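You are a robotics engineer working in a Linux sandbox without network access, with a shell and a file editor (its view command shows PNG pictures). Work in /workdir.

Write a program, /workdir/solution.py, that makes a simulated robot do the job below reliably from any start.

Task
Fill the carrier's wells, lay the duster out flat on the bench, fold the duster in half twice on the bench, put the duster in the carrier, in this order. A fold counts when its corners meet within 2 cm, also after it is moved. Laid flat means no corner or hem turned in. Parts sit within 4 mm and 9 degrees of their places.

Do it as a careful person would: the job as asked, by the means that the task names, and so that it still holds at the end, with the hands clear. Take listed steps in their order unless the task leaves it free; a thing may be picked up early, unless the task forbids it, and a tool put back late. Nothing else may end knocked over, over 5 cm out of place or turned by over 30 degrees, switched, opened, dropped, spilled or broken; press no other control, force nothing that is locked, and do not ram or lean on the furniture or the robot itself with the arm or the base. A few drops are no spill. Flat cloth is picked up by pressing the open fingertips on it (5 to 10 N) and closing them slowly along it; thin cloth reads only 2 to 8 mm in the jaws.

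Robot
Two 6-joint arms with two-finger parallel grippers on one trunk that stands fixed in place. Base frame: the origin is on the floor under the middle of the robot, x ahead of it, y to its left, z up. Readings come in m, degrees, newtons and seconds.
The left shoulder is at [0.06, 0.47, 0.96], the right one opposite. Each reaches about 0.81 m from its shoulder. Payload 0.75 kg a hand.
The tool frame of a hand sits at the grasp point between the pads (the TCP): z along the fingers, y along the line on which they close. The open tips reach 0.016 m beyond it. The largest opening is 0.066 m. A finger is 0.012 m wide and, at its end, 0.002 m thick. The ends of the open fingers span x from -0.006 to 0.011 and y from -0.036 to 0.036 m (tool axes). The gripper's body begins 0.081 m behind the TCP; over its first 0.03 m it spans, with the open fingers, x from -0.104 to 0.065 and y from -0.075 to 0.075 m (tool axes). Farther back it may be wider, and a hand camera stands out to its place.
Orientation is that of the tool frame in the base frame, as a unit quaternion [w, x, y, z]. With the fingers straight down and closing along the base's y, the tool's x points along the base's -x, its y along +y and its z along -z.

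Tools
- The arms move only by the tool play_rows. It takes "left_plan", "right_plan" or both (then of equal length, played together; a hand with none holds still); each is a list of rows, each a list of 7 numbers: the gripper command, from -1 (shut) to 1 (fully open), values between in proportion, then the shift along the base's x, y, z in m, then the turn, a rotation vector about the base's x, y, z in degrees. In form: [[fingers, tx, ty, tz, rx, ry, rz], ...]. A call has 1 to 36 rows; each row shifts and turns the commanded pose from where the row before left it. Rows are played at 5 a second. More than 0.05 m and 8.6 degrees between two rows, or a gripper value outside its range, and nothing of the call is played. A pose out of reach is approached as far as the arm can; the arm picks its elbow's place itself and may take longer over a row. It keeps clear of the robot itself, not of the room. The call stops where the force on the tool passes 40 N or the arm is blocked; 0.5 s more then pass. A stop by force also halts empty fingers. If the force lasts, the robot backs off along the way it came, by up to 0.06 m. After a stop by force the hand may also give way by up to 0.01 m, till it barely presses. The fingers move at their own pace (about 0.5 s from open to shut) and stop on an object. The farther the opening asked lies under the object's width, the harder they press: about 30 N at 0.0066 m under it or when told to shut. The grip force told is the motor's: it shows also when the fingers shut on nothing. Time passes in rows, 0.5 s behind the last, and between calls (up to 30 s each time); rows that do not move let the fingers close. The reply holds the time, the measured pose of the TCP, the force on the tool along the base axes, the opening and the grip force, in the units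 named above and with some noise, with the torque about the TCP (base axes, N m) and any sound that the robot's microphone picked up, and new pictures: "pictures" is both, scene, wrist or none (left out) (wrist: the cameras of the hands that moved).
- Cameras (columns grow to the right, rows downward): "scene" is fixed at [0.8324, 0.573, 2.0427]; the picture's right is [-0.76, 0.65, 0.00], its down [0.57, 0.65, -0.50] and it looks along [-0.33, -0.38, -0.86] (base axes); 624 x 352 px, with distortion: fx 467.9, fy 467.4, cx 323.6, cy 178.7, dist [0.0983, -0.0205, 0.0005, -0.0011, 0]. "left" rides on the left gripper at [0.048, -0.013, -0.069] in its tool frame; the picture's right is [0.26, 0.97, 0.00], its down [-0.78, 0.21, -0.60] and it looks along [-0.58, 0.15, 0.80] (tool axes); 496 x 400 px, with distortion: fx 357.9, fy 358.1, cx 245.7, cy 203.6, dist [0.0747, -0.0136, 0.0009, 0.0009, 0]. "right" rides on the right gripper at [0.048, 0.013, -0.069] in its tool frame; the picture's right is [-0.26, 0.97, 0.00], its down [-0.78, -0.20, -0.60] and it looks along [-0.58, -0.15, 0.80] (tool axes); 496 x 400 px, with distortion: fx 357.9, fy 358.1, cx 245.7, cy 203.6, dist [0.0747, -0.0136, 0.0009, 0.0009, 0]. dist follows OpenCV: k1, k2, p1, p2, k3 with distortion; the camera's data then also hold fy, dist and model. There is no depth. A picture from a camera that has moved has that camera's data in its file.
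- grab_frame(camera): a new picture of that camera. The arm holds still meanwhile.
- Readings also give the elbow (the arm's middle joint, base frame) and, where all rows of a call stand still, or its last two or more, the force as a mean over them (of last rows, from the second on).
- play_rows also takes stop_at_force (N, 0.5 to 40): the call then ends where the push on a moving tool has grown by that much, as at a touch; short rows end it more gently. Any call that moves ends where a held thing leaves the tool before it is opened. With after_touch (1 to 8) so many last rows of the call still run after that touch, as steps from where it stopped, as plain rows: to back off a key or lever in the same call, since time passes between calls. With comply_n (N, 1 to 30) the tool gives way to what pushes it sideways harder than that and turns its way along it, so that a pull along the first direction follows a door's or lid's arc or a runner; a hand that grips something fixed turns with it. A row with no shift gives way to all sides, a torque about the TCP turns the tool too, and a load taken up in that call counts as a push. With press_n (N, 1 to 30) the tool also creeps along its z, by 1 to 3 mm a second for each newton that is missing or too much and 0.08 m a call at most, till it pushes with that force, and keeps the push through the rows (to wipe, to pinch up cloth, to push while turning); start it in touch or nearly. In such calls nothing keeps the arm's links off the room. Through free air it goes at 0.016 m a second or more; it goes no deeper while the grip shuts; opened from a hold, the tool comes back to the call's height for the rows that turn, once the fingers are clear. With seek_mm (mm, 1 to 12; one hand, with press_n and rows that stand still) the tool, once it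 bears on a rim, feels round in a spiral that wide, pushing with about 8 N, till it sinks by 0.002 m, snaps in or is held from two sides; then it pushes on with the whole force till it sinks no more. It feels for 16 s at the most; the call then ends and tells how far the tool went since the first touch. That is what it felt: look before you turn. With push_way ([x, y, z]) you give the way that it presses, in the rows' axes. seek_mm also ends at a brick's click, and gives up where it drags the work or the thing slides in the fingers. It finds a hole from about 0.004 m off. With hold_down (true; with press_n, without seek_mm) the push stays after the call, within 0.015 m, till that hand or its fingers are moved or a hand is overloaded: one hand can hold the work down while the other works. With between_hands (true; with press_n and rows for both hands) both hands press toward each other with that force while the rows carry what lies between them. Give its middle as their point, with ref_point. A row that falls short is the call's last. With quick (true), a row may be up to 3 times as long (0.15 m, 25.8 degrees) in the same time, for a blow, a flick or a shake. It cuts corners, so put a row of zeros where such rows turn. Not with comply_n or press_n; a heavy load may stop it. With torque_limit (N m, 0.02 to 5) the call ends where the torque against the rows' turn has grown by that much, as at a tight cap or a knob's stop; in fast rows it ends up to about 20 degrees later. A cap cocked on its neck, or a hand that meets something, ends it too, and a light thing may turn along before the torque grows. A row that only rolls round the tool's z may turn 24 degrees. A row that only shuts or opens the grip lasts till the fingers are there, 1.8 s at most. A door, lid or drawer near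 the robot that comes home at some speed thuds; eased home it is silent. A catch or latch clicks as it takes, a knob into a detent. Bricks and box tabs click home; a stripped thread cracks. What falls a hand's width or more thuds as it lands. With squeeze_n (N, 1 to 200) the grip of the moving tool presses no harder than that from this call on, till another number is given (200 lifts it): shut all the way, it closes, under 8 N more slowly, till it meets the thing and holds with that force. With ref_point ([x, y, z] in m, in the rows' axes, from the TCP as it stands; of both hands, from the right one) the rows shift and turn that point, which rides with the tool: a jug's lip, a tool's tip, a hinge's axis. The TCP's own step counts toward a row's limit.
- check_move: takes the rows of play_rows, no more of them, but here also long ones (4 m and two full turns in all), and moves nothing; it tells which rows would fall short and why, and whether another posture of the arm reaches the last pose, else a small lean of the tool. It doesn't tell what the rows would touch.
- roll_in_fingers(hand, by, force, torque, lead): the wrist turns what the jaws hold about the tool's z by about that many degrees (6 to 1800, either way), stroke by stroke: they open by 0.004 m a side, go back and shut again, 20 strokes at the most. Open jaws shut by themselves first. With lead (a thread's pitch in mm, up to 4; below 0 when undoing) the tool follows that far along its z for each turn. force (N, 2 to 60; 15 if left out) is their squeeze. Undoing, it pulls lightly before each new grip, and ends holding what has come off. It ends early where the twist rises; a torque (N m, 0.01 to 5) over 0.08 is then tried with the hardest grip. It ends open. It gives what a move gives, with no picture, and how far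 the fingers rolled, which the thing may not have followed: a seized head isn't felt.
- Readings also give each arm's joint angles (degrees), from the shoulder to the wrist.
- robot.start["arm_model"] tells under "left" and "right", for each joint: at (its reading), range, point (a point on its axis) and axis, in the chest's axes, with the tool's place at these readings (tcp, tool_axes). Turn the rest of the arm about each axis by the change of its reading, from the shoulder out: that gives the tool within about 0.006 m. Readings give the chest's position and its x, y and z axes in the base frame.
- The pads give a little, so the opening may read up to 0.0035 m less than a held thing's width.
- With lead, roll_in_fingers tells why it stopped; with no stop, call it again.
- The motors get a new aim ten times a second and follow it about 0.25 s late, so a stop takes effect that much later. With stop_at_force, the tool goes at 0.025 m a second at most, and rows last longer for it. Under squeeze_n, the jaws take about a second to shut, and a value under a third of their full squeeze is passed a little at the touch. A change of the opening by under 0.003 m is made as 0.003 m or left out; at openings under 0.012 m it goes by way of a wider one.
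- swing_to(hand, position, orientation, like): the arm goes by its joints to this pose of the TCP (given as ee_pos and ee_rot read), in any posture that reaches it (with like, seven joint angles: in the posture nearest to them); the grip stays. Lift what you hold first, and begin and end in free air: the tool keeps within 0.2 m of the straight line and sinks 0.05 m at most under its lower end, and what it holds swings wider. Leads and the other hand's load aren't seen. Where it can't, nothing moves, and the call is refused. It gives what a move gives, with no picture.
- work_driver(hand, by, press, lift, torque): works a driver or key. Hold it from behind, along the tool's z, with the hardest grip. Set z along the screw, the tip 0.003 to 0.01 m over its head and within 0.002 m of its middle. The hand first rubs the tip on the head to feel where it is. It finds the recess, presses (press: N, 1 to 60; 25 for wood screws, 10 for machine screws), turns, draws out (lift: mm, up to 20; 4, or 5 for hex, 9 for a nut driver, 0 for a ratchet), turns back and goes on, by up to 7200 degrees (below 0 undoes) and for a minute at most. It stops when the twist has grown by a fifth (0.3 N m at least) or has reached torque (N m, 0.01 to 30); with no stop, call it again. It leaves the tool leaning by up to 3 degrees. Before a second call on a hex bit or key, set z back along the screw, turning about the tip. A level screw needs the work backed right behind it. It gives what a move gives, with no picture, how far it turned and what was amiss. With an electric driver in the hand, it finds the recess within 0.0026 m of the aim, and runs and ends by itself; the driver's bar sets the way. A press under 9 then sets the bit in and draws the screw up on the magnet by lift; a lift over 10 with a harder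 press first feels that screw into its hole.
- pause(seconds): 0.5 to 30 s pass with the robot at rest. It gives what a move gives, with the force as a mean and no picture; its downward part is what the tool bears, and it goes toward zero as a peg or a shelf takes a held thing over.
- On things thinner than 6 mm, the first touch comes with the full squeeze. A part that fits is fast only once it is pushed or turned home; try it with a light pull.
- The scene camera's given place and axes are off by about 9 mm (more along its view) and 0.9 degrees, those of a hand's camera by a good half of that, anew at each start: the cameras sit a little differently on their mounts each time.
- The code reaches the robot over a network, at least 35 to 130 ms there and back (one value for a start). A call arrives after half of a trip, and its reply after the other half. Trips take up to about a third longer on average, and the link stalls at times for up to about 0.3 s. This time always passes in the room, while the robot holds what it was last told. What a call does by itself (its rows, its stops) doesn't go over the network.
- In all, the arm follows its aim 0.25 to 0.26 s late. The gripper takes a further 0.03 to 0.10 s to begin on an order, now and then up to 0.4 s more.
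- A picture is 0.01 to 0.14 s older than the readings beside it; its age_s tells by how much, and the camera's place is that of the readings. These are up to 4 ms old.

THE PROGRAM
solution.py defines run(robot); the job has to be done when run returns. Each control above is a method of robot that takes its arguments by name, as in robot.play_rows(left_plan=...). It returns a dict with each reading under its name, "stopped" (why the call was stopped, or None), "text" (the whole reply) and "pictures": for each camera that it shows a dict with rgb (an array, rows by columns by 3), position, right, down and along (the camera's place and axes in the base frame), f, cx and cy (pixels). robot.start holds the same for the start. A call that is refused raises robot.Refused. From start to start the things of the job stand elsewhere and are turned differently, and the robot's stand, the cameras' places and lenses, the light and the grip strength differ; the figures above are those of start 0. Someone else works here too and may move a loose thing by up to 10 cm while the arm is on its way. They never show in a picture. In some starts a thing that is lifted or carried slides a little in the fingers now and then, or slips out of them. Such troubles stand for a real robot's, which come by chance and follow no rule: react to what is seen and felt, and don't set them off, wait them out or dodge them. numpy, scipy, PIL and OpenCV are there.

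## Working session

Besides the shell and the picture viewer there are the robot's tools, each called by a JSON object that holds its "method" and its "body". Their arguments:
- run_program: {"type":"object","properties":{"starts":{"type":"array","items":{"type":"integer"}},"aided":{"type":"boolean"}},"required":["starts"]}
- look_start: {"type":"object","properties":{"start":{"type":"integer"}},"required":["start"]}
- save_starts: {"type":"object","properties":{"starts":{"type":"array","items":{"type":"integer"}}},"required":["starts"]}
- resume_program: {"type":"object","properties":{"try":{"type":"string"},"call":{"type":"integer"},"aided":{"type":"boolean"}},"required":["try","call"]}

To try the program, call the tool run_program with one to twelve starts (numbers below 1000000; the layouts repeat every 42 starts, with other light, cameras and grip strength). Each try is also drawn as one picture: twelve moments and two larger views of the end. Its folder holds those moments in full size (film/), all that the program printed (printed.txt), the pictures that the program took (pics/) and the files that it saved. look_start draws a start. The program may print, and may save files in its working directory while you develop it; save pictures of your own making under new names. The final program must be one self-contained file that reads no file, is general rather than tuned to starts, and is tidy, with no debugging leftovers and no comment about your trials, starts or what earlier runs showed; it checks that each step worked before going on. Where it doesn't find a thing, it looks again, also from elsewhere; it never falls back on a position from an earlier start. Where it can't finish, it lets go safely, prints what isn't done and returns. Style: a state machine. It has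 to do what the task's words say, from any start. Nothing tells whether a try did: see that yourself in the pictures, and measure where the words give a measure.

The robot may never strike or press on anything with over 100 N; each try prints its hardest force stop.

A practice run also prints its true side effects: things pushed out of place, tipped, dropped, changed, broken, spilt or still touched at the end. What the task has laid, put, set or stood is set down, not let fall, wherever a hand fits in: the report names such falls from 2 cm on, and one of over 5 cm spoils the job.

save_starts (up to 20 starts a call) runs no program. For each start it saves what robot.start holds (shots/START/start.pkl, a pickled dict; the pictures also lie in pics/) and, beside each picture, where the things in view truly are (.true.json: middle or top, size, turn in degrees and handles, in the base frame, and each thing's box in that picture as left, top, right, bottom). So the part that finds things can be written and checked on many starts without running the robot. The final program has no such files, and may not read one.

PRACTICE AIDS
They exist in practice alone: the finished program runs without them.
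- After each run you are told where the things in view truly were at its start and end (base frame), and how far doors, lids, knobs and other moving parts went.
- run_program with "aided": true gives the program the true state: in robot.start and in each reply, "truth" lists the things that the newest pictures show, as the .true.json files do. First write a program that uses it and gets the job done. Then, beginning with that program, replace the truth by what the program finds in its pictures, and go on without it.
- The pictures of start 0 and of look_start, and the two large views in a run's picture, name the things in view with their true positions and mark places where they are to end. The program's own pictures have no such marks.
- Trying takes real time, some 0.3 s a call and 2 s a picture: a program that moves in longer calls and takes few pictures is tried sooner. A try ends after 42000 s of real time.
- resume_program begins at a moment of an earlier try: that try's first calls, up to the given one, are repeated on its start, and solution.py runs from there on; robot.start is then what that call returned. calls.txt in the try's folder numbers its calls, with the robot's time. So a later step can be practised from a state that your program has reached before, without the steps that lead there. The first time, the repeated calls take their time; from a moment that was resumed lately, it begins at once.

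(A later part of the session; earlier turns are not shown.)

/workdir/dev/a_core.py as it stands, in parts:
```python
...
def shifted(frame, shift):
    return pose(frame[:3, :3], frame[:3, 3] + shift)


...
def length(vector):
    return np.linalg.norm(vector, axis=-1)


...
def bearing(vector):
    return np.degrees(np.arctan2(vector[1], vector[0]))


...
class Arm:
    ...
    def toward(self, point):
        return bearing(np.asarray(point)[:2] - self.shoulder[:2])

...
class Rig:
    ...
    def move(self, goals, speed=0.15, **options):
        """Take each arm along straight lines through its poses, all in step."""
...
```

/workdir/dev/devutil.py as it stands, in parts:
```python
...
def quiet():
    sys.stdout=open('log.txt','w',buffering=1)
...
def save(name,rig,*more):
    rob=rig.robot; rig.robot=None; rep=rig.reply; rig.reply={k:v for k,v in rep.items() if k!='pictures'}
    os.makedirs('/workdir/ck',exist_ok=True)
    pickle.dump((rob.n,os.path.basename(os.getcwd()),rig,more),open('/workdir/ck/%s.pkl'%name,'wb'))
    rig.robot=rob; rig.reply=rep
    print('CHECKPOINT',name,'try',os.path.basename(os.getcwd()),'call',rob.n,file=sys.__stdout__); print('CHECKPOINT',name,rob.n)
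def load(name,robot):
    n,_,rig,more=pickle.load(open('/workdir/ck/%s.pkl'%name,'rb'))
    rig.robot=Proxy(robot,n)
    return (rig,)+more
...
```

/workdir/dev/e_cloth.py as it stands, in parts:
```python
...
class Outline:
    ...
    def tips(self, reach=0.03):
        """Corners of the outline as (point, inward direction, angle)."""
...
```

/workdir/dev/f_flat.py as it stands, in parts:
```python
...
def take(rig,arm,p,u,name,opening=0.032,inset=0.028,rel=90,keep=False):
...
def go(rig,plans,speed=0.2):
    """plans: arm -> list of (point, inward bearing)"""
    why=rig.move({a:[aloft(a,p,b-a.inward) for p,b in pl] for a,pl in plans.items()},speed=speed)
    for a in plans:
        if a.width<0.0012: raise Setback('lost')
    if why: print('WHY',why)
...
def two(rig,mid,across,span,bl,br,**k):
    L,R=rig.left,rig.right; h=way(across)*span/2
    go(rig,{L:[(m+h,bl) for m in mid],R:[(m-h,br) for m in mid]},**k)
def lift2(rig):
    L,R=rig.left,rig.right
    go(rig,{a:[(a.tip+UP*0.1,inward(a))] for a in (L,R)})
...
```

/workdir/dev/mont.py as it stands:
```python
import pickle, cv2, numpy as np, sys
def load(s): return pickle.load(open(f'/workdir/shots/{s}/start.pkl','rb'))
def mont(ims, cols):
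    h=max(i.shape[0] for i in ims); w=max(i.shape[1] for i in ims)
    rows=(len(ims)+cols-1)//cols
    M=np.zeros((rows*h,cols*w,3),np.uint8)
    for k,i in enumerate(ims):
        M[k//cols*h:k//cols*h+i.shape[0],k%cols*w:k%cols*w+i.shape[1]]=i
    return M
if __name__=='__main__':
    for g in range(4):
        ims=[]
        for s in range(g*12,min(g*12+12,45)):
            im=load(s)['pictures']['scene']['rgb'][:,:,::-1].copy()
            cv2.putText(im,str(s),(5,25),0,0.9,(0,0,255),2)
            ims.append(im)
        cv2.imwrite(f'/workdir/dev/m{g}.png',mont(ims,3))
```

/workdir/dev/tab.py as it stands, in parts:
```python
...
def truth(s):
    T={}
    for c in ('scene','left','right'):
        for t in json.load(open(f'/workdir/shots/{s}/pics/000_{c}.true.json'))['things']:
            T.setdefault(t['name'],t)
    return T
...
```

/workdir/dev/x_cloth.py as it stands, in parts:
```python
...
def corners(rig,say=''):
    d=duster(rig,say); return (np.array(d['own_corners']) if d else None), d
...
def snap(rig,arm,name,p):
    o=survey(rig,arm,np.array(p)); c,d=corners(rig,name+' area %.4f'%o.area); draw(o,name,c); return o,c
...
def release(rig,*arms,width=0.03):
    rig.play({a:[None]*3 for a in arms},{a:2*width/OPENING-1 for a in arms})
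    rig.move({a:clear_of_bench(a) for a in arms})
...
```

```bash
cd /workdir; cat dev/d_setup.py dev/e_cloth.py dev/devutil.py dev/x_cloth.py dev/f_flat.py dev/mp.py; cat solution.py
```

```text
from a_core import *


# ---------------------------------------------------------------- getting ready

def park(rig, *arms):
    """Take the hands up, then back beside the shoulders."""
    goals = {}
    for arm in arms:
        side = np.sign(arm.shoulder[1])
        rest = pose(hand(10 * side), (arm.shoulder[0] + 0.27, arm.shoulder[1] + 0.06 * side, BENCH + 0.27))
        lifted = shifted(arm.tool, UP * max(0.0, BENCH + 0.2 - arm.tool[2, 3]))
        while arm.stretch(lifted) > 0.97:
            lifted = shifted(lifted, -0.01 * way(arm.toward(lifted[:3, 3])))
        goals[arm] = [lifted, rest]
    rig.move(goals, speed=0.2)


def viewpoint(arm, point, distance, yaw=0.0, lean=0.0, sway=0.0, floor=BENCH + 0.15, spot=(0.0, -0.1)):
    """A pose within reach that shows the point, as near as may be to the one asked for."""
    toward = arm.toward(point)
    for more in range(0, 70, 4):
        for sign in (1, -1):
            for farther in (0.0, 0.04, 0.08, 0.12, 0.18):
                rotation = turn(way(toward) * np.radians(sway)) @ hand(toward + yaw, lean + sign * more, toward)
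                tool = arm.aiming(rotation, point, distance + farther, spot)
                if tool[2, 3] > floor and rotation[2, 2] < -0.6 and arm.reaches(tool):
                    return tool
    raise Setback("no pose shows that place")


def calibrate_fingers(rig, calibration, arm):
    """Find the camera's place on the hand, from the fingertips against the bare bench."""
    side = np.sign(arm.shoulder[1])
    for x, y, yaw in ((0.55, 0.1, 0), (0.56, 0.25, -20), (0.5, 0.0, -40), (0.5, 0.4, 0), (0.55, 0.0, 20)):
        place = (x, y * side + (0.0 if side > 0 else -0.2), BENCH + 0.19)
        tool = pose(hand(arm.toward(place) + yaw * side, 12), place)
        if arm.reaches(tool):
            rig.move({arm: tool}, speed=0.2)
            if calibration.add_fingertips(arm, rig.look(arm)):
                return
    raise Setback("the fingertips are not seen")


def guess_carrier(rig):
    """Roughly where the carrier stands: from the scene camera, else from the right hand's."""
    low, high = (0.15, -0.8), (0.85, 0.5)
    carrier, score = search_carrier(rig.look_scene(), low, high, range(-180, 180, 4))
    if score > 8:
        return carrier
    for x, y in ((0.4, -0.35), (0.4, -0.15), (0.4, -0.55), (0.6, -0.35), (0.6, -0.1), (0.4, 0.05)):
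        rig.move({rig.right: viewpoint(rig.right, (x, y, BENCH), 0.42, lean=-15)}, speed=0.2)
        carrier, score = search_carrier(rig.look(rig.right), low, high, range(-180, 180, 4))
        if score > 9.5:
            return carrier
    raise Setback("the carrier is not found")


def calibrate_arm(rig, calibration, arm, carrier, angles):
    """Look at the wells' rings from several sides."""
    seen = 0
    for distance, yaw, lean, sway in angles:
        if calibration.place is not None:
            carrier = calibration.carrier
        middle, heading = apply(carrier, WELLS_MIDDLE), bearing(carrier[:3, 0])
        rig.move({arm: viewpoint(arm, middle, distance, yaw, lean, sway, spot=(0.0, -0.15))}, speed=0.2)
        seen += calibration.add_rings(arm, rig.look(arm), middle - 0.22, middle + 0.22, heading + np.arange(-12, 13, 4))
    if seen < 3:
        raise Setback("the wells' rings are not seen")


RIGHT_ANGLES = ((0.32, -10, -15, 0), (0.26, -70, -10, 15), (0.26, -20, 20, -15), (0.26, 40, -5, -12),
                (0.24, 0, -30, 10), (0.25, -35, 5, 25), (0.24, -10, 0, 0))
LEFT_ANGLES = ((0.32, 0, 0, 0), (0.32, -35, 0, 0), (0.32, 30, 0, 0), (0.36, 0, 15, 20), (0.3, -10, 10, -20))
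from d_setup import *


# ---------------------------------------------------------------- seeing the duster

def yellowness(view):
    """Above zero where the picture shows the duster's colour."""
    red, green, blue = np.moveaxis(blur(view.rgb, 0.7), -1, 0)
    hue = np.minimum(green - 0.62 * red, 1.08 * red - green) / (green + 12)
    return np.minimum((green - blue) / (green + 20) - 0.31, 2 * hue)


class Outline:
    """The duster from straight above, pieced together from views."""

    def __init__(self, middle, half, step=0.002, height=BENCH + 0.003):
        self.grid, self.height = Grid(middle[:2] - half, middle[:2] + half, step), height
        self.colour = np.full(self.grid.shape, -0.2, np.float32)
        self.known = np.zeros(self.grid.shape, bool)
        self.mask = self.known.copy()
        self.rim = np.zeros((0, 3))

    def add(self, view):
        colour, seen = self.grid.unwarp(view, yellowness(view), self.height)
        fresh = seen & ~self.known
        self.colour[fresh], self.known = colour[fresh], self.known | seen
        patches, count = ndimage.label(ndimage.binary_opening(self.colour > 0))
        if count:
            self.mask = ndimage.binary_fill_holes(patches == np.bincount(patches.ravel())[1:].argmax() + 1)
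            contour = max(cv2.findContours(np.uint8(self.mask), cv2.RETR_EXTERNAL, cv2.CHAIN_APPROX_NONE)[0], key=len)
            self.cells = contour[:, 0, ::-1]
            self.rim = np.c_[self.grid.place(self.cells), np.full(len(contour), BENCH)]
        return self

    @property
    def area(self):
        return self.mask.sum() * self.grid.step ** 2

    @property
    def middle(self):
        return at_height(self.grid.place(np.argwhere(self.mask).mean(0)), BENCH)

    def depth(self, points):
        """How far inside the outline these points lie."""
        field = ndimage.distance_transform_edt(self.mask) - ndimage.distance_transform_edt(~self.mask)
        return sample(field, self.grid.cells(np.atleast_2d(points))[..., ::-1]) * self.grid.step

    def unseen(self):
        """The middle of the longest stretch where the duster runs out of the views, or None."""
        edges, count = ndimage.label(self.mask & ndimage.binary_dilation(~self.known, iterations=2), np.ones((3, 3)))
        if not count:
            return None
        cells = np.argwhere(edges == np.bincount(edges.ravel())[1:].argmax() + 1)
        return at_height(self.grid.place(cells.mean(0)), BENCH)

    def tips(self, reach=0.03):
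        """Corners of the outline as (point, inward direction, angle)."""
        along = np.r_[0, np.cumsum(length(np.diff(self.rim, axis=0, append=self.rim[:1])))]

        def at(distances):
            return np.stack([np.interp(distances, along[:-1], c, period=along[-1]) for c in self.rim.T], -1)
        back, ahead = unit(at(along[:-1] - reach) - self.rim), unit(at(along[:-1] + reach) - self.rim)
        angles = np.degrees(np.arccos(np.clip((back * ahead).sum(1), -1, 1)))
        inward = unit(back + ahead)
        hidden = ndimage.binary_dilation(~self.known, iterations=3)[tuple(self.cells.T)]
        angles[hidden | (self.depth(self.rim + inward * reach / 3) < 0)] = 180
        sharpest = ndimage.minimum_filter1d(angles, int(reach / self.grid.step) | 1, mode="wrap")
        return [(self.rim[i], inward[i], angles[i]) for i in np.flatnonzero((angles == sharpest) & (angles < 135))]


def survey(rig, arm, expected):
    """Look until the whole outline of the duster has been seen."""
    outline, aim = Outline(expected, 0.55), expected
    for sway in (0, 0, 0, 15, -15, 0):
        rig.move({arm: viewpoint(arm, aim, 0.46, sway, -20, spot=(0.0, -0.15))}, speed=0.3, grips={arm: 1})
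        outline.add(rig.look(arm))
        if outline.area < 0.002:
            raise Setback("the duster is not there")
        edge = outline.unseen()
        if edge is None:
            return outline
        aim = edge + 0.04 * unit(edge - outline.middle)
    raise Setback("the duster's outline is partly hidden")


# ---------------------------------------------------------------- handling the duster

def yaw_of(arm):
    return bearing(arm.tool[:3, 1]) - 90


def easiest(arm, tools):
    """The first pose well within reach, else the first within reach at all."""
    tools = [tool for tool in tools if arm.reaches(tool)]
    return next((tool for tool in tools if arm.stretch(tool) < 0.93), min(tools, key=arm.stretch, default=None))


def aloft(arm, point, yaw):
    """A pose with the fingertips at a point in the air, leaning as far as the reach needs."""
    most = 50 + 600 * np.clip(point[2] - BENCH - 0.01, 0, 0.06)
    tool = easiest(arm, [holding(hand(yaw, lean, arm.toward(point)), point) for lean in np.arange(0, most, 5)])
    if tool is None:
        raise Setback("a place is out of reach")
    return tool


def astride(arm, point, closing, freedom=45):
    """A pose with both fingertips on the bench, closing along a bearing as nearly as reach allows."""
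    toward = arm.toward(point)
    for change in sorted(range(-freedom, freedom + 1, 15), key=abs):
        yaw = toward + wrap(closing + 90 + change - toward, 180)
        tool = easiest(arm, [holding(hand(yaw, lean), point) for lean in range(0, 46, 5)])
        if tool is not None:
            return tool
    raise Setback("a place on the duster is out of reach")


def clear_of_bench(arm, height=0.12):
    return aloft(arm, at_height(arm.tip, max(arm.tip[2], BENCH + height)), yaw_of(arm))


def close_look(rig, arm, point, closing, opening):
    """The outline round a point, from just above it."""
    rotation = astride(arm, point, closing)[:3, :3]
    tools = [arm.aiming(rotation, point, distance, (0.0, -0.28)) for distance in (0.22, 0.19)]
    tool = next((tool for tool in tools if arm.reaches(tool)), None)
    rig.move({arm: [clear_of_bench(arm), viewpoint(arm, point, 0.22) if tool is None else tool]}, speed=0.25,
             grips={arm: 2 * opening / OPENING - 1})
    return Outline(point, 0.09, 0.001).add(rig.look(arm))


def pinch(rig, arm, point, closing, opening, force=7):
    """Press the open fingertips on the cloth and gather it between them."""
    tool = astride(arm, at_height(point, BENCH), closing)
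    rig.move({arm: shifted(tool, UP * 0.045)}, grips={arm: 2 * opening / OPENING - 1})
    rig.move({arm: shifted(tool, UP * 0.025)}, speed=0.08)
    rig.move({arm: shifted(tool, UP * 0.008)}, speed=0.06)
    rig.play({arm: [None] * 6}, press_n=force, push_way=[0, 0, -1])
    widths = np.r_[np.arange(opening - 0.005, 0.006, -0.005), 0, 0]
    if rig.play({arm: [None] * len(widths)}, {arm: 2 * widths / OPENING - 1}, press_n=force, push_way=[0, 0, -1]):
        rig.set_grip(arm, 0)
import sys, pickle, time, os, copy
from a_core import *
np.set_printoptions(precision=4,suppress=True,linewidth=200)
def quiet():
    sys.stdout=open('log.txt','w',buffering=1)
def truth_of(reply):
    return {t['name']:t for t in reply.get('truth',[])}
def pack(view):
    v=copy.copy(view); v.rgb=view.rgb.astype(np.uint8); return v
def unpack(v):
    v.rgb=v.rgb.astype(np.float32); return v
class Proxy:
    """counts calls; logs them"""
    def __init__(self,robot,n=0):
        self._r=robot; self.n=n; self.start=robot.start; self.Refused=robot.Refused; self.last=None; self.verbose=False
    def __getattr__(self,name):
        if name.startswith('_'): raise AttributeError(name)
        f=getattr(self._r,name)
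        def g(**k):
            self.n+=1
            r=f(**k); self.last=r
            if self.verbose or r.get('stopped'): print('   #%d'%self.n,name,'t=%.1f'%r.get('time',0),'stopped:',r.get('stopped'))
            if 'out of reach' in r.get('text',''): print('   #%d'%self.n,[l for l in r['text'].split('\n') if 'out of reach' in l])
            return r
        return g
def save(name,rig,*more):
    rob=rig.robot; rig.robot=None; rep=rig.reply; rig.reply={k:v for k,v in rep.items() if k!='pictures'}
    os.makedirs('/workdir/ck',exist_ok=True)
    pickle.dump((rob.n,os.path.basename(os.getcwd()),rig,more),open('/workdir/ck/%s.pkl'%name,'wb'))
    rig.robot=rob; rig.reply=rep
    print('CHECKPOINT',name,'try',os.path.basename(os.getcwd()),'call',rob.n,file=sys.__stdout__); print('CHECKPOINT',name,rob.n)
def load(name,robot):
    n,_,rig,more=pickle.load(open('/workdir/ck/%s.pkl'%name,'rb'))
    rig.robot=Proxy(robot,n)
    return (rig,)+more
def duster(rig,say=''):
    r=rig.robot.grab_frame(camera='scene'); d=truth_of(r).get('duster')
    if d: print(say,'#%d'%rig.robot.n,'open',d['lies_open'],'top',d['top_z'],'own',d['own_corners'],{k:v for k,v in d.items() if k not in('name','centre','corners','top_z','own_corners','lies_open','box')})
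    return d
from devutil import *
from e_cloth import *
import e_cloth
def st(rig,arm,s):
    print(s,'#%d'%rig.robot.n,'t=%.1f'%rig.reply['time'],'tip',arm.tip,'F',arm.force,'w',arm.width,rig.reply['stopped'],flush=True)
def corners(rig,say=''):
    d=duster(rig,say); return (np.array(d['own_corners']) if d else None), d
_add=Outline.add
def add(self,view):
    f,seen=self.grid.unwarp(view,view.rgb,self.height)
    if not hasattr(self,'rgb'): self.rgb=np.zeros(self.grid.shape+(3,),np.uint8)
    m=seen&~self.known; self.rgb[m]=np.clip(f[m],0,255)
    return _add(self,view)
Outline.add=add
def draw(o,name,c=None,marks=(),size=480):
    im=np.ascontiguousarray(o.rgb[...,::-1])
    if o.grid.shape[0]>300:
        m=o.grid.cells(o.middle).astype(int); h=int(0.27/o.grid.step); lo=np.maximum(m-h,0); im=im[lo[0]:lo[0]+2*h,lo[1]:lo[1]+2*h]
    else: lo=np.zeros(2)
    k=size/im.shape[0]; im=cv2.resize(im,None,fx=k,fy=k,interpolation=cv2.INTER_CUBIC)
    P=lambda p:tuple(int(v) for v in ((o.grid.cells(p)-lo+0.5)*k)[::-1])
    for p,u,a in o.tips(): cv2.line(im,P(p),P(p+u*0.012),(255,0,0),1); cv2.putText(im,'%d'%a,P(p-u*0.012),0,0.4,(255,0,0),1)
    if c is not None:
        for i,q in enumerate(c): cv2.circle(im,P(q),4,(0,0,255),1); cv2.putText(im,str(i),P(q+0.006),0,0.5,(0,0,255),1)
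    for q in marks: cv2.drawMarker(im,P(q),(0,160,0),0,8)
    cv2.imwrite('top_%s.png'%name,im)
def snap(rig,arm,name,p):
    o=survey(rig,arm,np.array(p)); c,d=corners(rig,name+' area %.4f'%o.area); draw(o,name,c); return o,c
def carry(rig,arm,points,yaw,speed=0.2):
    rig.move({arm:[aloft(arm,np.array(p),yaw) for p in points]},speed=speed); st(rig,arm,'carried')
def both(rig,pl,pr,yl,yr,speed=0.2):
    L,R=rig.left,rig.right
    rig.move({L:[aloft(L,np.array(p),yl) for p in pl],R:[aloft(R,np.array(p),yr) for p in pr]},speed=speed); st(rig,L,'L'); st(rig,R,'R')
def release(rig,*arms,width=0.03):
    rig.play({a:[None]*3 for a in arms},{a:2*width/OPENING-1 for a in arms})
    rig.move({a:clear_of_bench(a) for a in arms})
def draglay(rig,arm,start,end,yaw,L=0.45,speed=0.2):
    start=at_height(start,BENCH); end=at_height(end,BENCH); dd=unit(end-start); D=length(end-start)
    carry(rig,arm,[arm.tip+UP*0.1],yaw_of(arm))
    if arm.width<0.0012: raise Setback('lost')
    carry(rig,arm,[at_height(arm.tip*0.5+start*0.5,BENCH+L*0.85),start+UP*L],yaw); corners(rig,'hanging')
    carry(rig,arm,[start+dd*D*f+UP*(0.03+(L-0.03)*(1-f)) for f in (0.25,0.5,0.75,1)]+[end+UP*0.012],yaw,speed)
def pinch_tip(rig,arm,p,u,name,opening=0.035,inset=0.012):
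    o=close_look(rig,arm,p+0.01*u,bearing(u),opening)
    t=min(o.tips(0.025),key=lambda t:length(t[0]-p)); print('tip moved',t[0]-p,t[2])
    p,u=t[:2]; q=p+inset*u; c,d=corners(rig); draw(o,name,c,[q+u*opening/2,q-u*opening/2])
    pinch(rig,arm,q,bearing(u),opening); st(rig,arm,'pinched aim %s'%q)
def take_tip(rig,arm,p,u,name,opening=0.035,inset=0.03,rel=90):
    for k in range(3):
        o=close_look(rig,arm,p+0.02*u,bearing(u)+rel,0.066)
        t=min(o.tips(0.035),key=lambda t:length(t[0]-p)); print('tip moved',t[0]-p,t[2])
        p,u=t[:2]; q=p+(inset+0.008*k)*u; c,d=corners(rig); w=way(bearing(u)+rel); draw(o,name+str(k),c,[q+w*opening/2,q-w*opening/2])
        pinch(rig,arm,q,bearing(w),opening); st(rig,arm,'pinched aim %s'%q); rig.look(arm)
        rig.move({arm:shifted(arm.tool,UP*0.03)},speed=0.08); st(rig,arm,'lifted')
        if arm.width>0.0012: return
    raise Setback('no hold')
def adopt(rig,robot,n):
    rig.robot=Proxy(robot,n); rig.take(robot.start)
    for a in rig.arms: a.slack=np.zeros(6); a.grip=-1. if a.width<0.01 else 2*a.width/OPENING-1
def sidelook(rig,arm,p,dist=0.4):
    t=arm.toward(p)
    for lean in (55,50,45,40,35,30):
        for d in (dist,dist+0.05,dist+0.1):
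            T=arm.aiming(hand(t,lean),p,d,(0,-0.1))
            if arm.reaches(T) and T[2,3]>0.92:
                rig.move({arm:T},speed=0.25,grips={arm:1}); return rig.look(arm)
from x_cloth import *
SIDE=0.33
def W(C,x,y,z=0): return apply(C,(x,y+0.065,z))
def take(rig,arm,p,u,name,opening=0.032,inset=0.028,rel=90,keep=False):
    for k in range(3):
        o=close_look(rig,arm,p+0.02*u,bearing(u)+rel,0.066)
        tips=[t for t in o.tips(0.03) if length(t[0]-p)<0.05]
        if not tips: draw(o,name+'x'); raise Setback('tip lost')
        t=min(tips,key=lambda t:length(t[0]-p)); print('tip moved',t[0]-p,'angle %.0f'%t[2],'dir change %.0f'%wrap(bearing(t[1])-bearing(u)))
        p=t[0]; u=t[1] if not keep else unit(u+t[1]); q=p+(inset+0.006*k)*u; w=way(bearing(u)+rel); draw(o,name+str(k),None,[q+w*opening/2,q-w*opening/2],300)
        pinch(rig,arm,q,bearing(w),opening); st(rig,arm,'pinched aim %s'%q)
        arm.inward=wrap(bearing(u)-yaw_of(arm)); arm.anchor=arm.tip
        rig.move({arm:shifted(arm.tool,UP*0.025)},speed=0.08); st(rig,arm,'lifted')
        if arm.width>0.0012: return
    raise Setback('no hold')
def go(rig,plans,speed=0.2):
    """plans: arm -> list of (point, inward bearing)"""
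    why=rig.move({a:[aloft(a,p,b-a.inward) for p,b in pl] for a,pl in plans.items()},speed=speed)
    for a in plans:
        if a.width<0.0012: raise Setback('lost')
    if why: print('WHY',why)
def inward(arm): return yaw_of(arm)+arm.inward
def shake(rig,arms,direction,amp=0.09,n=3):
    v=way(direction)*amp
    steps=[-0.5,0]+[1,0,-1,0]*n+[0.5]
    rig.take(rig.robot.play_rows(quick=True,**{a.side+'_plan':[[-1,*map(float,s*v),0,0,0] for s in steps] for a in arms}))
def lay_path(start,d,H,total):
    """hand path from above the touch-down point"""
    return [start+d*total*f+UP*(0.014+(H-0.014)*h) for f,h in ((0.2,0.78),(0.45,0.5),(0.7,0.22),(0.88,0.05),(1,0))]
def kite(rig,C,p,u,tag):
    L=rig.left; yaw=bearing(C[:3,0])
    take(rig,L,p,u,tag+'t')
    start=W(C,-0.06,0.21); d=way(yaw+58); b=bearing(-d)
    go(rig,{L:[(L.tip+UP*0.15,inward(L)),(W(C,0.0,0.33,0.5),b)]})
    shake(rig,[L],L.toward(L.tip)+90); shake(rig,[L],L.toward(L.tip),0.07,2); corners(rig,'shaken')
    go(rig,{L:[(start+UP*0.47,b)]})
    go(rig,{L:[(q,b) for q in lay_path(start,d,0.44,0.44)]}); corners(rig,'laid'); end=L.tip
    release(rig,L)
    o,c=snap(rig,L,tag,start+d*0.22)
    tips=o.tips(); far=max(tips,key=lambda t:length(t[0]-end)); near=max(tips,key=lambda t:length(t[0]-far[0]))
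    print('span',length(far[0]-near[0]),far,near)
    return o,far,near
def two(rig,mid,across,span,bl,br,**k):
    L,R=rig.left,rig.right; h=way(across)*span/2
    go(rig,{L:[(m+h,bl) for m in mid],R:[(m-h,br) for m in mid]},**k)
def lift2(rig):
    L,R=rig.left,rig.right
    go(rig,{a:[(a.tip+UP*0.1,inward(a))] for a in (L,R)})
def triangle(rig,C,far,near,tag):
    L,R=rig.left,rig.right; yaw=bearing(C[:3,0]); axis=unit(near[0]-far[0])
    take(rig,L,near[0],near[1],tag+'l',keep=True); take(rig,R,far[0],unit(far[1]+axis),tag+'r',keep=True)
    span=length(L.anchor-R.anchor)+0.01; print('span',span); lift2(rig)
    y=0.2+span/2
    two(rig,[W(C,-0.05,y,0.3)],yaw+90,span,yaw-90,yaw+90); shake(rig,[L,R],yaw,0.08,2); corners(rig,'stretched')
    start=W(C,-0.12,y)
    two(rig,[start+UP*0.25]+lay_path(start,way(yaw),0.23,0.25),yaw+90,span,yaw-90,yaw+90); corners(rig,'laid')
    release(rig,L)
    o,c=snap(rig,L,tag,start+way(yaw)*0.1)
    return o
import sys, cv2, glob, os
sys.path.insert(0,'/workdir/dev')
from mont import mont
# usage: mp.py cols scale files...
cols=int(sys.argv[1]); sc=float(sys.argv[2]); ims=[]
for f in sys.argv[3:]:
    im=cv2.imread(f); im=cv2.resize(im,None,fx=sc,fy=sc,interpolation=cv2.INTER_AREA if sc<1 else cv2.INTER_CUBIC)
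    cv2.putText(im,os.path.basename(f)[:-4],(3,14),0,0.5,(0,0,255),1); ims.append(im)
cv2.imwrite('/workdir/dev/v.png',mont(ims,cols))
import sys; sys.path.insert(0,'/workdir/dev')
from f_flat import *
def run(robot):
    quiet()
    rig,cal=load('cal_1',robot); L=rig.left; R=rig.right; C=cal.carrier
    o,c=snap(rig,L,'0',W(C,0.08,0.4))
    far=min(o.tips(),key=lambda t:t[2])
    for k in range(4):
        o,far,near=kite(rig,C,far[0],far[1],'k%d'%k)
        if length(far[0]-near[0])>0.42: break
    save('kite_1',rig,cal,far,near)
    o=triangle(rig,C,far,near,'tri'); save('tri_1',rig,cal,o)
```

View /workdir/start0/pics/000_scene.png

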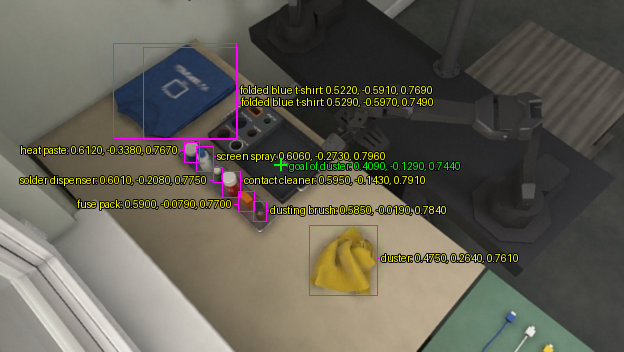

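```bash
cd /workdir; ls runs/024_start1; head -c 2500 runs/024_start1/log.txt; python3 dev/mp.py 3 1 runs/024_start1/top_0.png runs/024_start1/top_k0.png runs/024_start1/top_k1.png runs/024_start1/top_k2.png runs/024_start1/top_k3.png runs/023_start1/top_*.png 2>&1 | head; ls runs/023_start1
```

```text
calls.txt
film
film.png
log.txt
pics
printed.txt
solution.py
top_0.png
top_k0.png
top_k0t0.png
top_k1.png
top_k1t0.png
top_k2.png
top_k2t0.png
top_k3.png
top_k3t0.png
top_tril0.png
top_trirx.png
0 area 0.0255 #35 open 0.24 top 0.809 own [[0.484, 0.178, 0.741], [0.426, 0.112, 0.761], [0.634, 0.136, 0.741], [0.552, 0.273, 0.742]] {}
tip moved [0.0051 0.001  0.    ] angle 110 dir change 4
pinched aim [0.6151 0.129  0.74  ] #42 t=97.0 tip [0.6202 0.1268 0.7465] F [-3.01  1.65  8.42] w 0.0024 None
lifted #43 t=98.0 tip [0.6137 0.1322 0.7561] F [ 6.6 -3.9 -4.2] w 0.0024 None
shaken #47 open 0.14 top 1.279 own [[0.248, 0.179, 0.893], [0.373, 0.076, 0.984], [0.434, 0.095, 1.243], [0.432, 0.104, 1.001]] {}
laid #50 open 0.33 top 0.784 own [[0.362, 0.095, 0.741], [0.459, 0.161, 0.742], [0.618, 0.359, 0.741], [0.503, 0.164, 0.759]] {}
k0 area 0.0341 #59 open 0.33 top 0.784 own [[0.362, 0.095, 0.741], [0.459, 0.161, 0.742], [0.626, 0.348, 0.741], [0.503, 0.164, 0.759]] {}
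span 0.38288379438153297 (array([0.3504, 0.0797, 0.74  ]), array([ 0.988 , -0.1544,  0.    ]), np.float64(90.84584859320623)) (array([0.6004, 0.3697, 0.74  ]), array([-0.1663, -0.9861,  0.    ]), np.float64(87.93724367155534))
tip moved [ 0.0058 -0.0001  0.    ] angle 82 dir change -19
pinched aim [0.3809 0.0663 0.74  ] #66 t=145.1 tip [0.3813 0.0663 0.742 ] F [-0.47  0.69  9.12] w 0.0065 None
lifted #67 t=146.7 tip [0.3803 0.068  0.7632] F [ 0.7 -0.5 -2.5] w 0.0024 None
shaken #71 open 0.1 top 1.263 own [[0.415, 0.162, 1.251], [0.385, 0.061, 0.991], [0.335, 0.139, 0.863], [0.441, 0.195, 0.998]] {}
laid #74 open 0.36 top 0.786 own [[0.599, 0.405, 0.77], [0.432, 0.173, 0.742], [0.385, 0.099, 0.741], [0.473, 0.266, 0.741]] {}
   #77 ['left hand out of reach, approached as far as the arm can: row 13 (row 13: joint 5 at its end (1 is at the shoulder); short by 0.006 m and 1.0 degrees)']
k1 area 0.0408 #81 open 0.38 top 0.785 own [[0.611, 0.415, 0.741], [0.432, 0.174, 0.742], [0.385, 0.099, 0.741], [0.474, 0.266, 0.741]] {}
span 0.38966652409464175 (array([0.3844, 0.0877, 0.74  ]), array([0.7577, 0.6526, 0.    ]), np.float64(81.47541562675869)) (array([0.6124, 0.4037, 0.74  ]), array([-0.3937, -0.9192,  0.    ]), np.float64(61.44484531514955))
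tip moved [-0.0028  0.0061  0.    ] angle 87 dir change -12
pinched aim [0.4061 0.1072 0.74  ] #88 t=191.6 tip [0.4085 0.1054 0.7423] F [-3.51  3.41  8.42] w 0.0024 None
lifted #89 t=192.6 tip [0.4054 0.1086 0.7593] F [ 2.  -1.9 -3.5] w 0.0024 None
shaken #93 open 0.12 top 1.242 own [[0.341, 0.167, 0.838], [0.369, 0.181, 0.946], [0.44, 0.14, 1.235], [0.368, 0.175, 0.965]] {}
laid #96 open 0.32 top 0.786 own [[0.412, 0.074, 0.752], [0.411, 0.181, 0.741], [0.calls.txt
film
film.png
log.txt
pics
printed.txt
solution.py
top_3a0.png
top_4.png
```

View /workdir/dev/v.png

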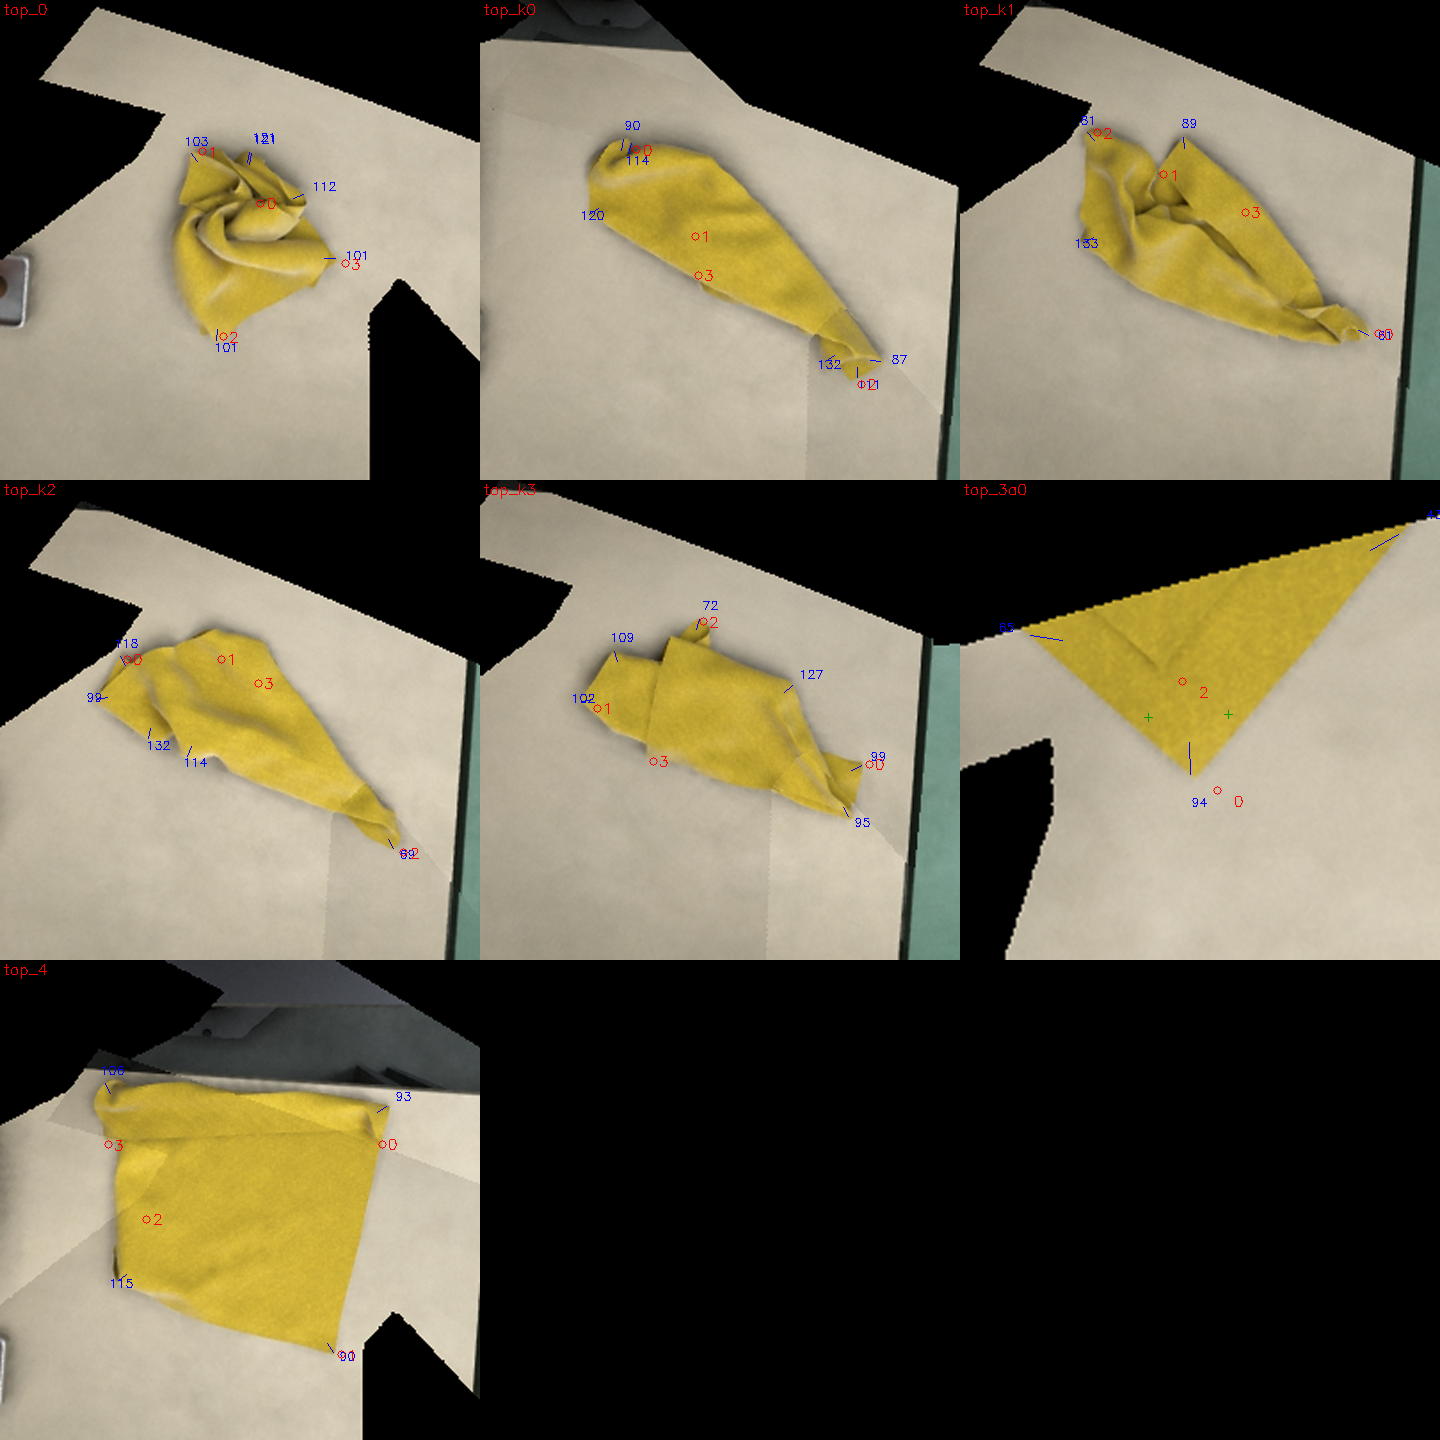

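```bash
cd /workdir; cat dev/tab.py; ls shots | wc -l; ls shots/1 shots/1/pics; python3 - <<'E'
import json,glob,numpy as np
np.set_printoptions(precision=3,suppress=True,linewidth=200)
rows=[]
for s in range(42):
    f=glob.glob('shots/%d/pics/*scene*.true.json'%s)
    if not f: print(s,'none'); continue
    d=json.load(open(f[0])); d=d if isinstance(d,list) else d.get('things',d)
    t={x['name']:x for x in d}
    if s==1: print(t.get('carrier'),t.get('duster'))
    rows.append((s,t))
import pickle
E
```

```text
import json, numpy as np, glob, pickle
def truth(s):
    T={}
    for c in ('scene','left','right'):
        for t in json.load(open(f'/workdir/shots/{s}/pics/000_{c}.true.json'))['things']:
            T.setdefault(t['name'],t)
    return T
if __name__=='__main__':
  for s in list(range(45))+[84]:
    T=truth(s)
    b=T['carrier']; a=np.radians(b['yaw']+90); R=np.array([[np.cos(a),np.sin(a)],[-np.sin(a),np.cos(a)]])
    f=lambda p:np.round(R@(np.array(p[:2])-b['top'][:2]),3)
    d=T['duster']
    print(s,'car',b['top'],b['yaw'],'bench',f(T['bench']['top']) if 'bench' in T else None,'paste',f(T['heat paste']['centre']),'brush',f(T['dusting brush']['centre']),T['fuse pack']['yaw']-b['yaw'],'dus',f(d['centre']),d['lies_open'],d['top_z'])
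  names=set()
  for s in range(45): names|=set(truth(s))
  print(names)
  for s in (1,2,3,4):
    print(s, truth(s)['duster'])
  for k,v in truth(1).items(): print(v)
46
shots/1:
pics
start.pkl

shots/1/pics:
000_left.json
000_left.png
000_left.true.json
000_right.json
000_right.png
000_right.true.json
000_scene.json
000_scene.png
000_scene.true.json
{'name': 'carrier', 'top': [0.389, -0.21, 0.744], 'size': [0.22, 0.216], 'yaw': -93.0} {'name': 'duster', 'centre': [0.51, 0.17, 0.761], 'corners': [[0.638, 0.12, 0.741], [0.552, 0.273, 0.742], [0.429, 0.17, 0.744], [0.426, 0.112, 0.761]], 'top_z': 0.809, 'own_corners': [[0.484, 0.178, 0.741], [0.426, 0.112, 0.761], [0.634, 0.136, 0.741], [0.552, 0.273, 0.742]], 'lies_open': 0.24, 'box': [363, 139, 428, 180]}
```

```bash
cd /workdir; python3 - <<'E'
import sys; sys.path.insert(0,'dev')
from tab import *
out=[]
for s in range(42):
    T=truth(s); b=T['carrier']; a=np.radians(b['yaw']+90); R=np.array([[np.cos(a),-np.sin(a)],[np.sin(a),np.cos(a)]])
    W=lambda x,y:np.array(b['top'][:2])+R@np.array([x,y])
    rR=lambda x,y:np.linalg.norm(W(x,y)-[0.06,-0.47]); rL=lambda x,y:np.linalg.norm(W(x,y)-[0.06,0.47])
    own=(np.array(T['duster']['own_corners'])[:,:2]-b['top'][:2])@R
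    out.append((rR(0.19,0.18),s,b['top'][:2],b['yaw']+90,rR(-0.11,0.18),rR(0.06,0.18),rL(0.19,0.48),rL(-0.11,0.48),rL(0.19,0.18),own.round(3).ravel().tolist()))
for o in sorted(out)[::-1][:8]+sorted(out)[::-1][8::4]: print('%.3f'%o[0],o[1],o[2],'%.0f'%o[3],*['%.3f'%v for v in o[4:9]],o[9])
import pickle
for s in (0,42,84): 
    T=truth(s); print(s,T['carrier'],T['duster']['own_corners'])
E
```

```text
0.749 0 [0.409, -0.129] 5 0.558 0.656 0.507 0.237 0.660 [0.073, 0.392, 0.019, 0.324, 0.225, 0.359, 0.136, 0.492]
0.742 32 [0.399, -0.129] -4 0.581 0.660 0.578 0.286 0.693 [0.072, 0.393, 0.017, 0.324, 0.223, 0.36, 0.133, 0.492]
0.740 8 [0.387, -0.119] -3 0.582 0.660 0.555 0.264 0.673 [0.075, 0.392, 0.02, 0.323, 0.226, 0.359, 0.136, 0.492]
0.738 21 [0.38, -0.115] -3 0.583 0.659 0.547 0.256 0.665 [0.076, 0.392, 0.021, 0.324, 0.227, 0.358, 0.138, 0.491]
0.729 20 [0.4, -0.148] 6 0.533 0.634 0.494 0.236 0.660 [0.074, 0.392, 0.02, 0.324, 0.226, 0.359, 0.136, 0.491]
0.722 23 [0.391, -0.15] -3 0.556 0.638 0.566 0.281 0.696 [0.076, 0.392, 0.021, 0.324, 0.227, 0.358, 0.138, 0.491]
0.710 24 [0.409, -0.187] 2 0.515 0.615 0.549 0.287 0.711 [0.073, 0.393, 0.018, 0.324, 0.225, 0.36, 0.134, 0.493]
0.709 30 [0.414, -0.193] 3 0.508 0.612 0.547 0.290 0.714 [0.073, 0.393, 0.018, 0.324, 0.224, 0.361, 0.134, 0.493]
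0.708 4 [0.382, -0.161] -3 0.542 0.624 0.561 0.279 0.696 [0.073, 0.392, 0.018, 0.323, 0.223, 0.36, 0.134, 0.493]
0.697 28 [0.405, -0.204] 0 0.504 0.602 0.569 0.305 0.728 [0.071, 0.393, 0.017, 0.324, 0.222, 0.361, 0.132, 0.493]
0.689 7 [0.397, -0.207] -3 0.507 0.599 0.590 0.317 0.738 [0.075, 0.392, 0.02, 0.324, 0.227, 0.359, 0.137, 0.492]
0.681 11 [0.379, -0.198] -4 0.510 0.594 0.579 0.303 0.723 [0.072, 0.393, 0.018, 0.324, 0.223, 0.36, 0.134, 0.493]
0.674 19 [0.386, -0.218] -6 0.501 0.587 0.610 0.333 0.751 [0.069, 0.393, 0.016, 0.324, 0.221, 0.362, 0.131, 0.493]
0.669 26 [0.42, -0.266] 2 0.452 0.566 0.589 0.349 0.773 [0.072, 0.394, 0.017, 0.324, 0.223, 0.361, 0.133, 0.493]
0.663 34 [0.427, -0.288] 2 0.437 0.556 0.605 0.371 0.794 [0.076, 0.393, 0.021, 0.323, 0.227, 0.358, 0.139, 0.49]
0.657 22 [0.404, -0.266] 1 0.446 0.556 0.583 0.343 0.766 [0.073, 0.393, 0.019, 0.324, 0.224, 0.36, 0.135, 0.493]
0.617 10 [0.346, -0.259] -6 0.447 0.529 0.591 0.330 0.754 [0.07, 0.393, 0.017, 0.324, 0.222, 0.361, 0.132, 0.493]
0 {'name': 'carrier', 'top': [0.409, -0.129, 0.744], 'size': [0.22, 0.216], 'yaw': -85.0} [[0.448, 0.268, 0.741], [0.4, 0.195, 0.761], [0.602, 0.248, 0.741], [0.502, 0.373, 0.742]]
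42 {'name': 'carrier', 'top': [0.409, -0.129, 0.744], 'size': [0.22, 0.216], 'yaw': -85.0} [[0.448, 0.268, 0.741], [0.4, 0.195, 0.761], [0.602, 0.248, 0.741], [0.502, 0.373, 0.742]]
84 {'name': 'carrier', 'top': [0.409, -0.129, 0.744], 'size': [0.22, 0.216], 'yaw': -85.0} [[0.448, 0.268, 0.741], [0.4, 0.195, 0.761], [0.602, 0.248, 0.741], [0.502, 0.372, 0.742]]
```

```bash
cd /workdir; cat > solution.py <<'E'
import sys; sys.path.insert(0,'/workdir/dev')
from f_flat import *
def run(robot):
    quiet()
    rig,cal=load('cal_1',robot); L=rig.left; R=rig.right; C=cal.carrier; yaw=bearing(C[:3,0])
    o,c=snap(rig,L,'0',W(C,0.08,0.4))
    t=min(o.tips(),key=lambda t:length(t[0]-c[2]))
    take(rig,L,t[0],t[1],'a')
    end=W(C,0.04,0.2,0.014); b=R.toward(end)+15
    go(rig,{L:[(end+way(b)*0.07+way(b-90)*0.04+UP*0.015,b+20),(end,b)]},speed=0.12)
    release(rig,L)
    o,c=snap(rig,L,'1',W(C,0.08,0.35))
    tr=min(o.tips(),key=lambda t:length(t[0]-c[2])); tl=min(o.tips(),key=lambda t:length(t[0]-c[3]))
    take(rig,L,tl[0],tl[1],'l'); take(rig,R,tr[0],tr[1],'r',keep=True)
    save('two_1',rig,cal)
    lift2(rig)
    two(rig,[W(C,0,0.33,0.36)],yaw+90,0.22,yaw-110,yaw+110); corners(rig,'hang')
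    for k in range(14):
        rig.move({L:shifted(L.tool,way(yaw+90)*0.01)},speed=0.05)
        print('%.3f'%length(L.tip-R.tip),L.force,R.force,L.width,R.width,L.tip,R.tip,rig.reply['stopped'])
        if min(L.width,R.width)<0.0012: break
        if k in (3,7,11): corners(rig)
E
```

```text
(no output)
```

{"method": "resume_program", "body": {"try": "016_start1", "call": 32, "aided": true}}

```text
start 1: the program crashed; ended at 89 s after 5 calls; force stops 0; side effects: none; picture: runs/025_start1/film.png
truly, at the start (base frame, m): screen spray middle [0.57, -0.365, 0.796], turned -93.0 degrees; contact cleaner middle [0.578, -0.236, 0.791], turned -93.0 degrees; dusting brush middle [0.585, -0.111, 0.784], turned -93.0 degrees; heat paste middle [0.566, -0.43, 0.767], turned -93.0 degrees; solder dispenser middle [0.574, -0.3, 0.775], turned -93.0 degrees; fuse pack middle [0.581, -0.171, 0.77], turned -93.0 degrees; duster middle [0.51, 0.17, 0.761], its own corners [[0.484, 0.178, 0.741], [0.426, 0.112, 0.761], [0.634, 0.136, 0.741], [0.552, 0.273, 0.742]], 24% lying open; bench top [0.577, -0.206, 0.74], turned -93.0 degrees; carrier top [0.389, -0.21, 0.744], turned -93.0 degrees; house-call carrier middle [0.385, -0.275, 0.757], turned -93.0 degrees; long steel tray middle [0.576, -0.27, 0.746], turned -93.0 degrees; folded blue t-shirt middle [0.436, -0.683, 0.769], turned -92.0 degrees; folded blue t-shirt middle [0.442, -0.691, 0.749], turned -95.0 degrees
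truly, at the end (base frame, m): screen spray middle [0.57, -0.365, 0.796], turned -93.0 degrees; contact cleaner middle [0.578, -0.236, 0.791], turned -93.0 degrees; dusting brush middle [0.585, -0.111, 0.784], turned -93.0 degrees; heat paste middle [0.566, -0.43, 0.767], turned -93.0 degrees; solder dispenser middle [0.574, -0.3, 0.775], turned -93.0 degrees; fuse pack middle [0.581, -0.171, 0.77], turned -93.0 degrees; duster middle [0.51, 0.17, 0.761], its own corners [[0.484, 0.178, 0.741], [0.426, 0.112, 0.761], [0.634, 0.136, 0.741], [0.552, 0.273, 0.742]], 24% lying open; carrier top [0.389, -0.21, 0.744], turned -93.0 degrees; folded blue t-shirt middle [0.436, -0.683, 0.769], turned -92.0 degrees; folded blue t-shirt middle [0.442, -0.691, 0.749], turned -95.0 degrees; house-call carrier middle [0.385, -0.275, 0.757], turned -93.0 degrees; long steel tray middle [0.576, -0.27, 0.746], turned -93.0 degrees
Traceback (most recent call last):
  File "solution.py", line 8, in run
    take(rig,L,t[0],t[1],'a')
    ~~~~^^^^^^^^^^^^^^^^^^^^^
  File "/workdir/dev/f_flat.py", line 8, in take
    if not tips: draw(o,name+'x'); raise Setback('tip lost')
                                   ^^^^^^^^^^^^^^^^^^^^^^^^^
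a_core.Setback: tip lost
```

```bash
cd /workdir; d=$(ls -d runs/*_start* | tail -1); cat $d/log.txt; python3 dev/mp.py 4 0.75 $d/top_[1lr]*.png $(ls $d/pics/*scene.png | tail -2)
```

```text
0 area 0.0255 #35 open 0.24 top 0.809 own [[0.484, 0.178, 0.741], [0.426, 0.112, 0.761], [0.634, 0.136, 0.741], [0.552, 0.273, 0.742]] {}[ WARN:0@0.013] global loadsave.cpp:275 findDecoder imread_('runs/025_start1/top_[1lr]*.png'): can't open/read file: check file path/integrity
Traceback (most recent call last):
  File "/workdir/dev/mp.py", line 7, in <module>
    im=cv2.imread(f); im=cv2.resize(im,None,fx=sc,fy=sc,interpolation=cv2.INTER_AREA if sc<1 else cv2.INTER_CUBIC)
                         ~~~~~~~~~~^^^^^^^^^^^^^^^^^^^^^^^^^^^^^^^^^^^^^^^^^^^^^^^^^^^^^^^^^^^^^^^^^^^^^^^^^^^^^^^
cv2.error: OpenCV(4.12.0) /io/opencv/modules/imgproc/src/resize.cpp:4208: error: (-215:Assertion failed) !ssize.empty() in function 'resize'
```

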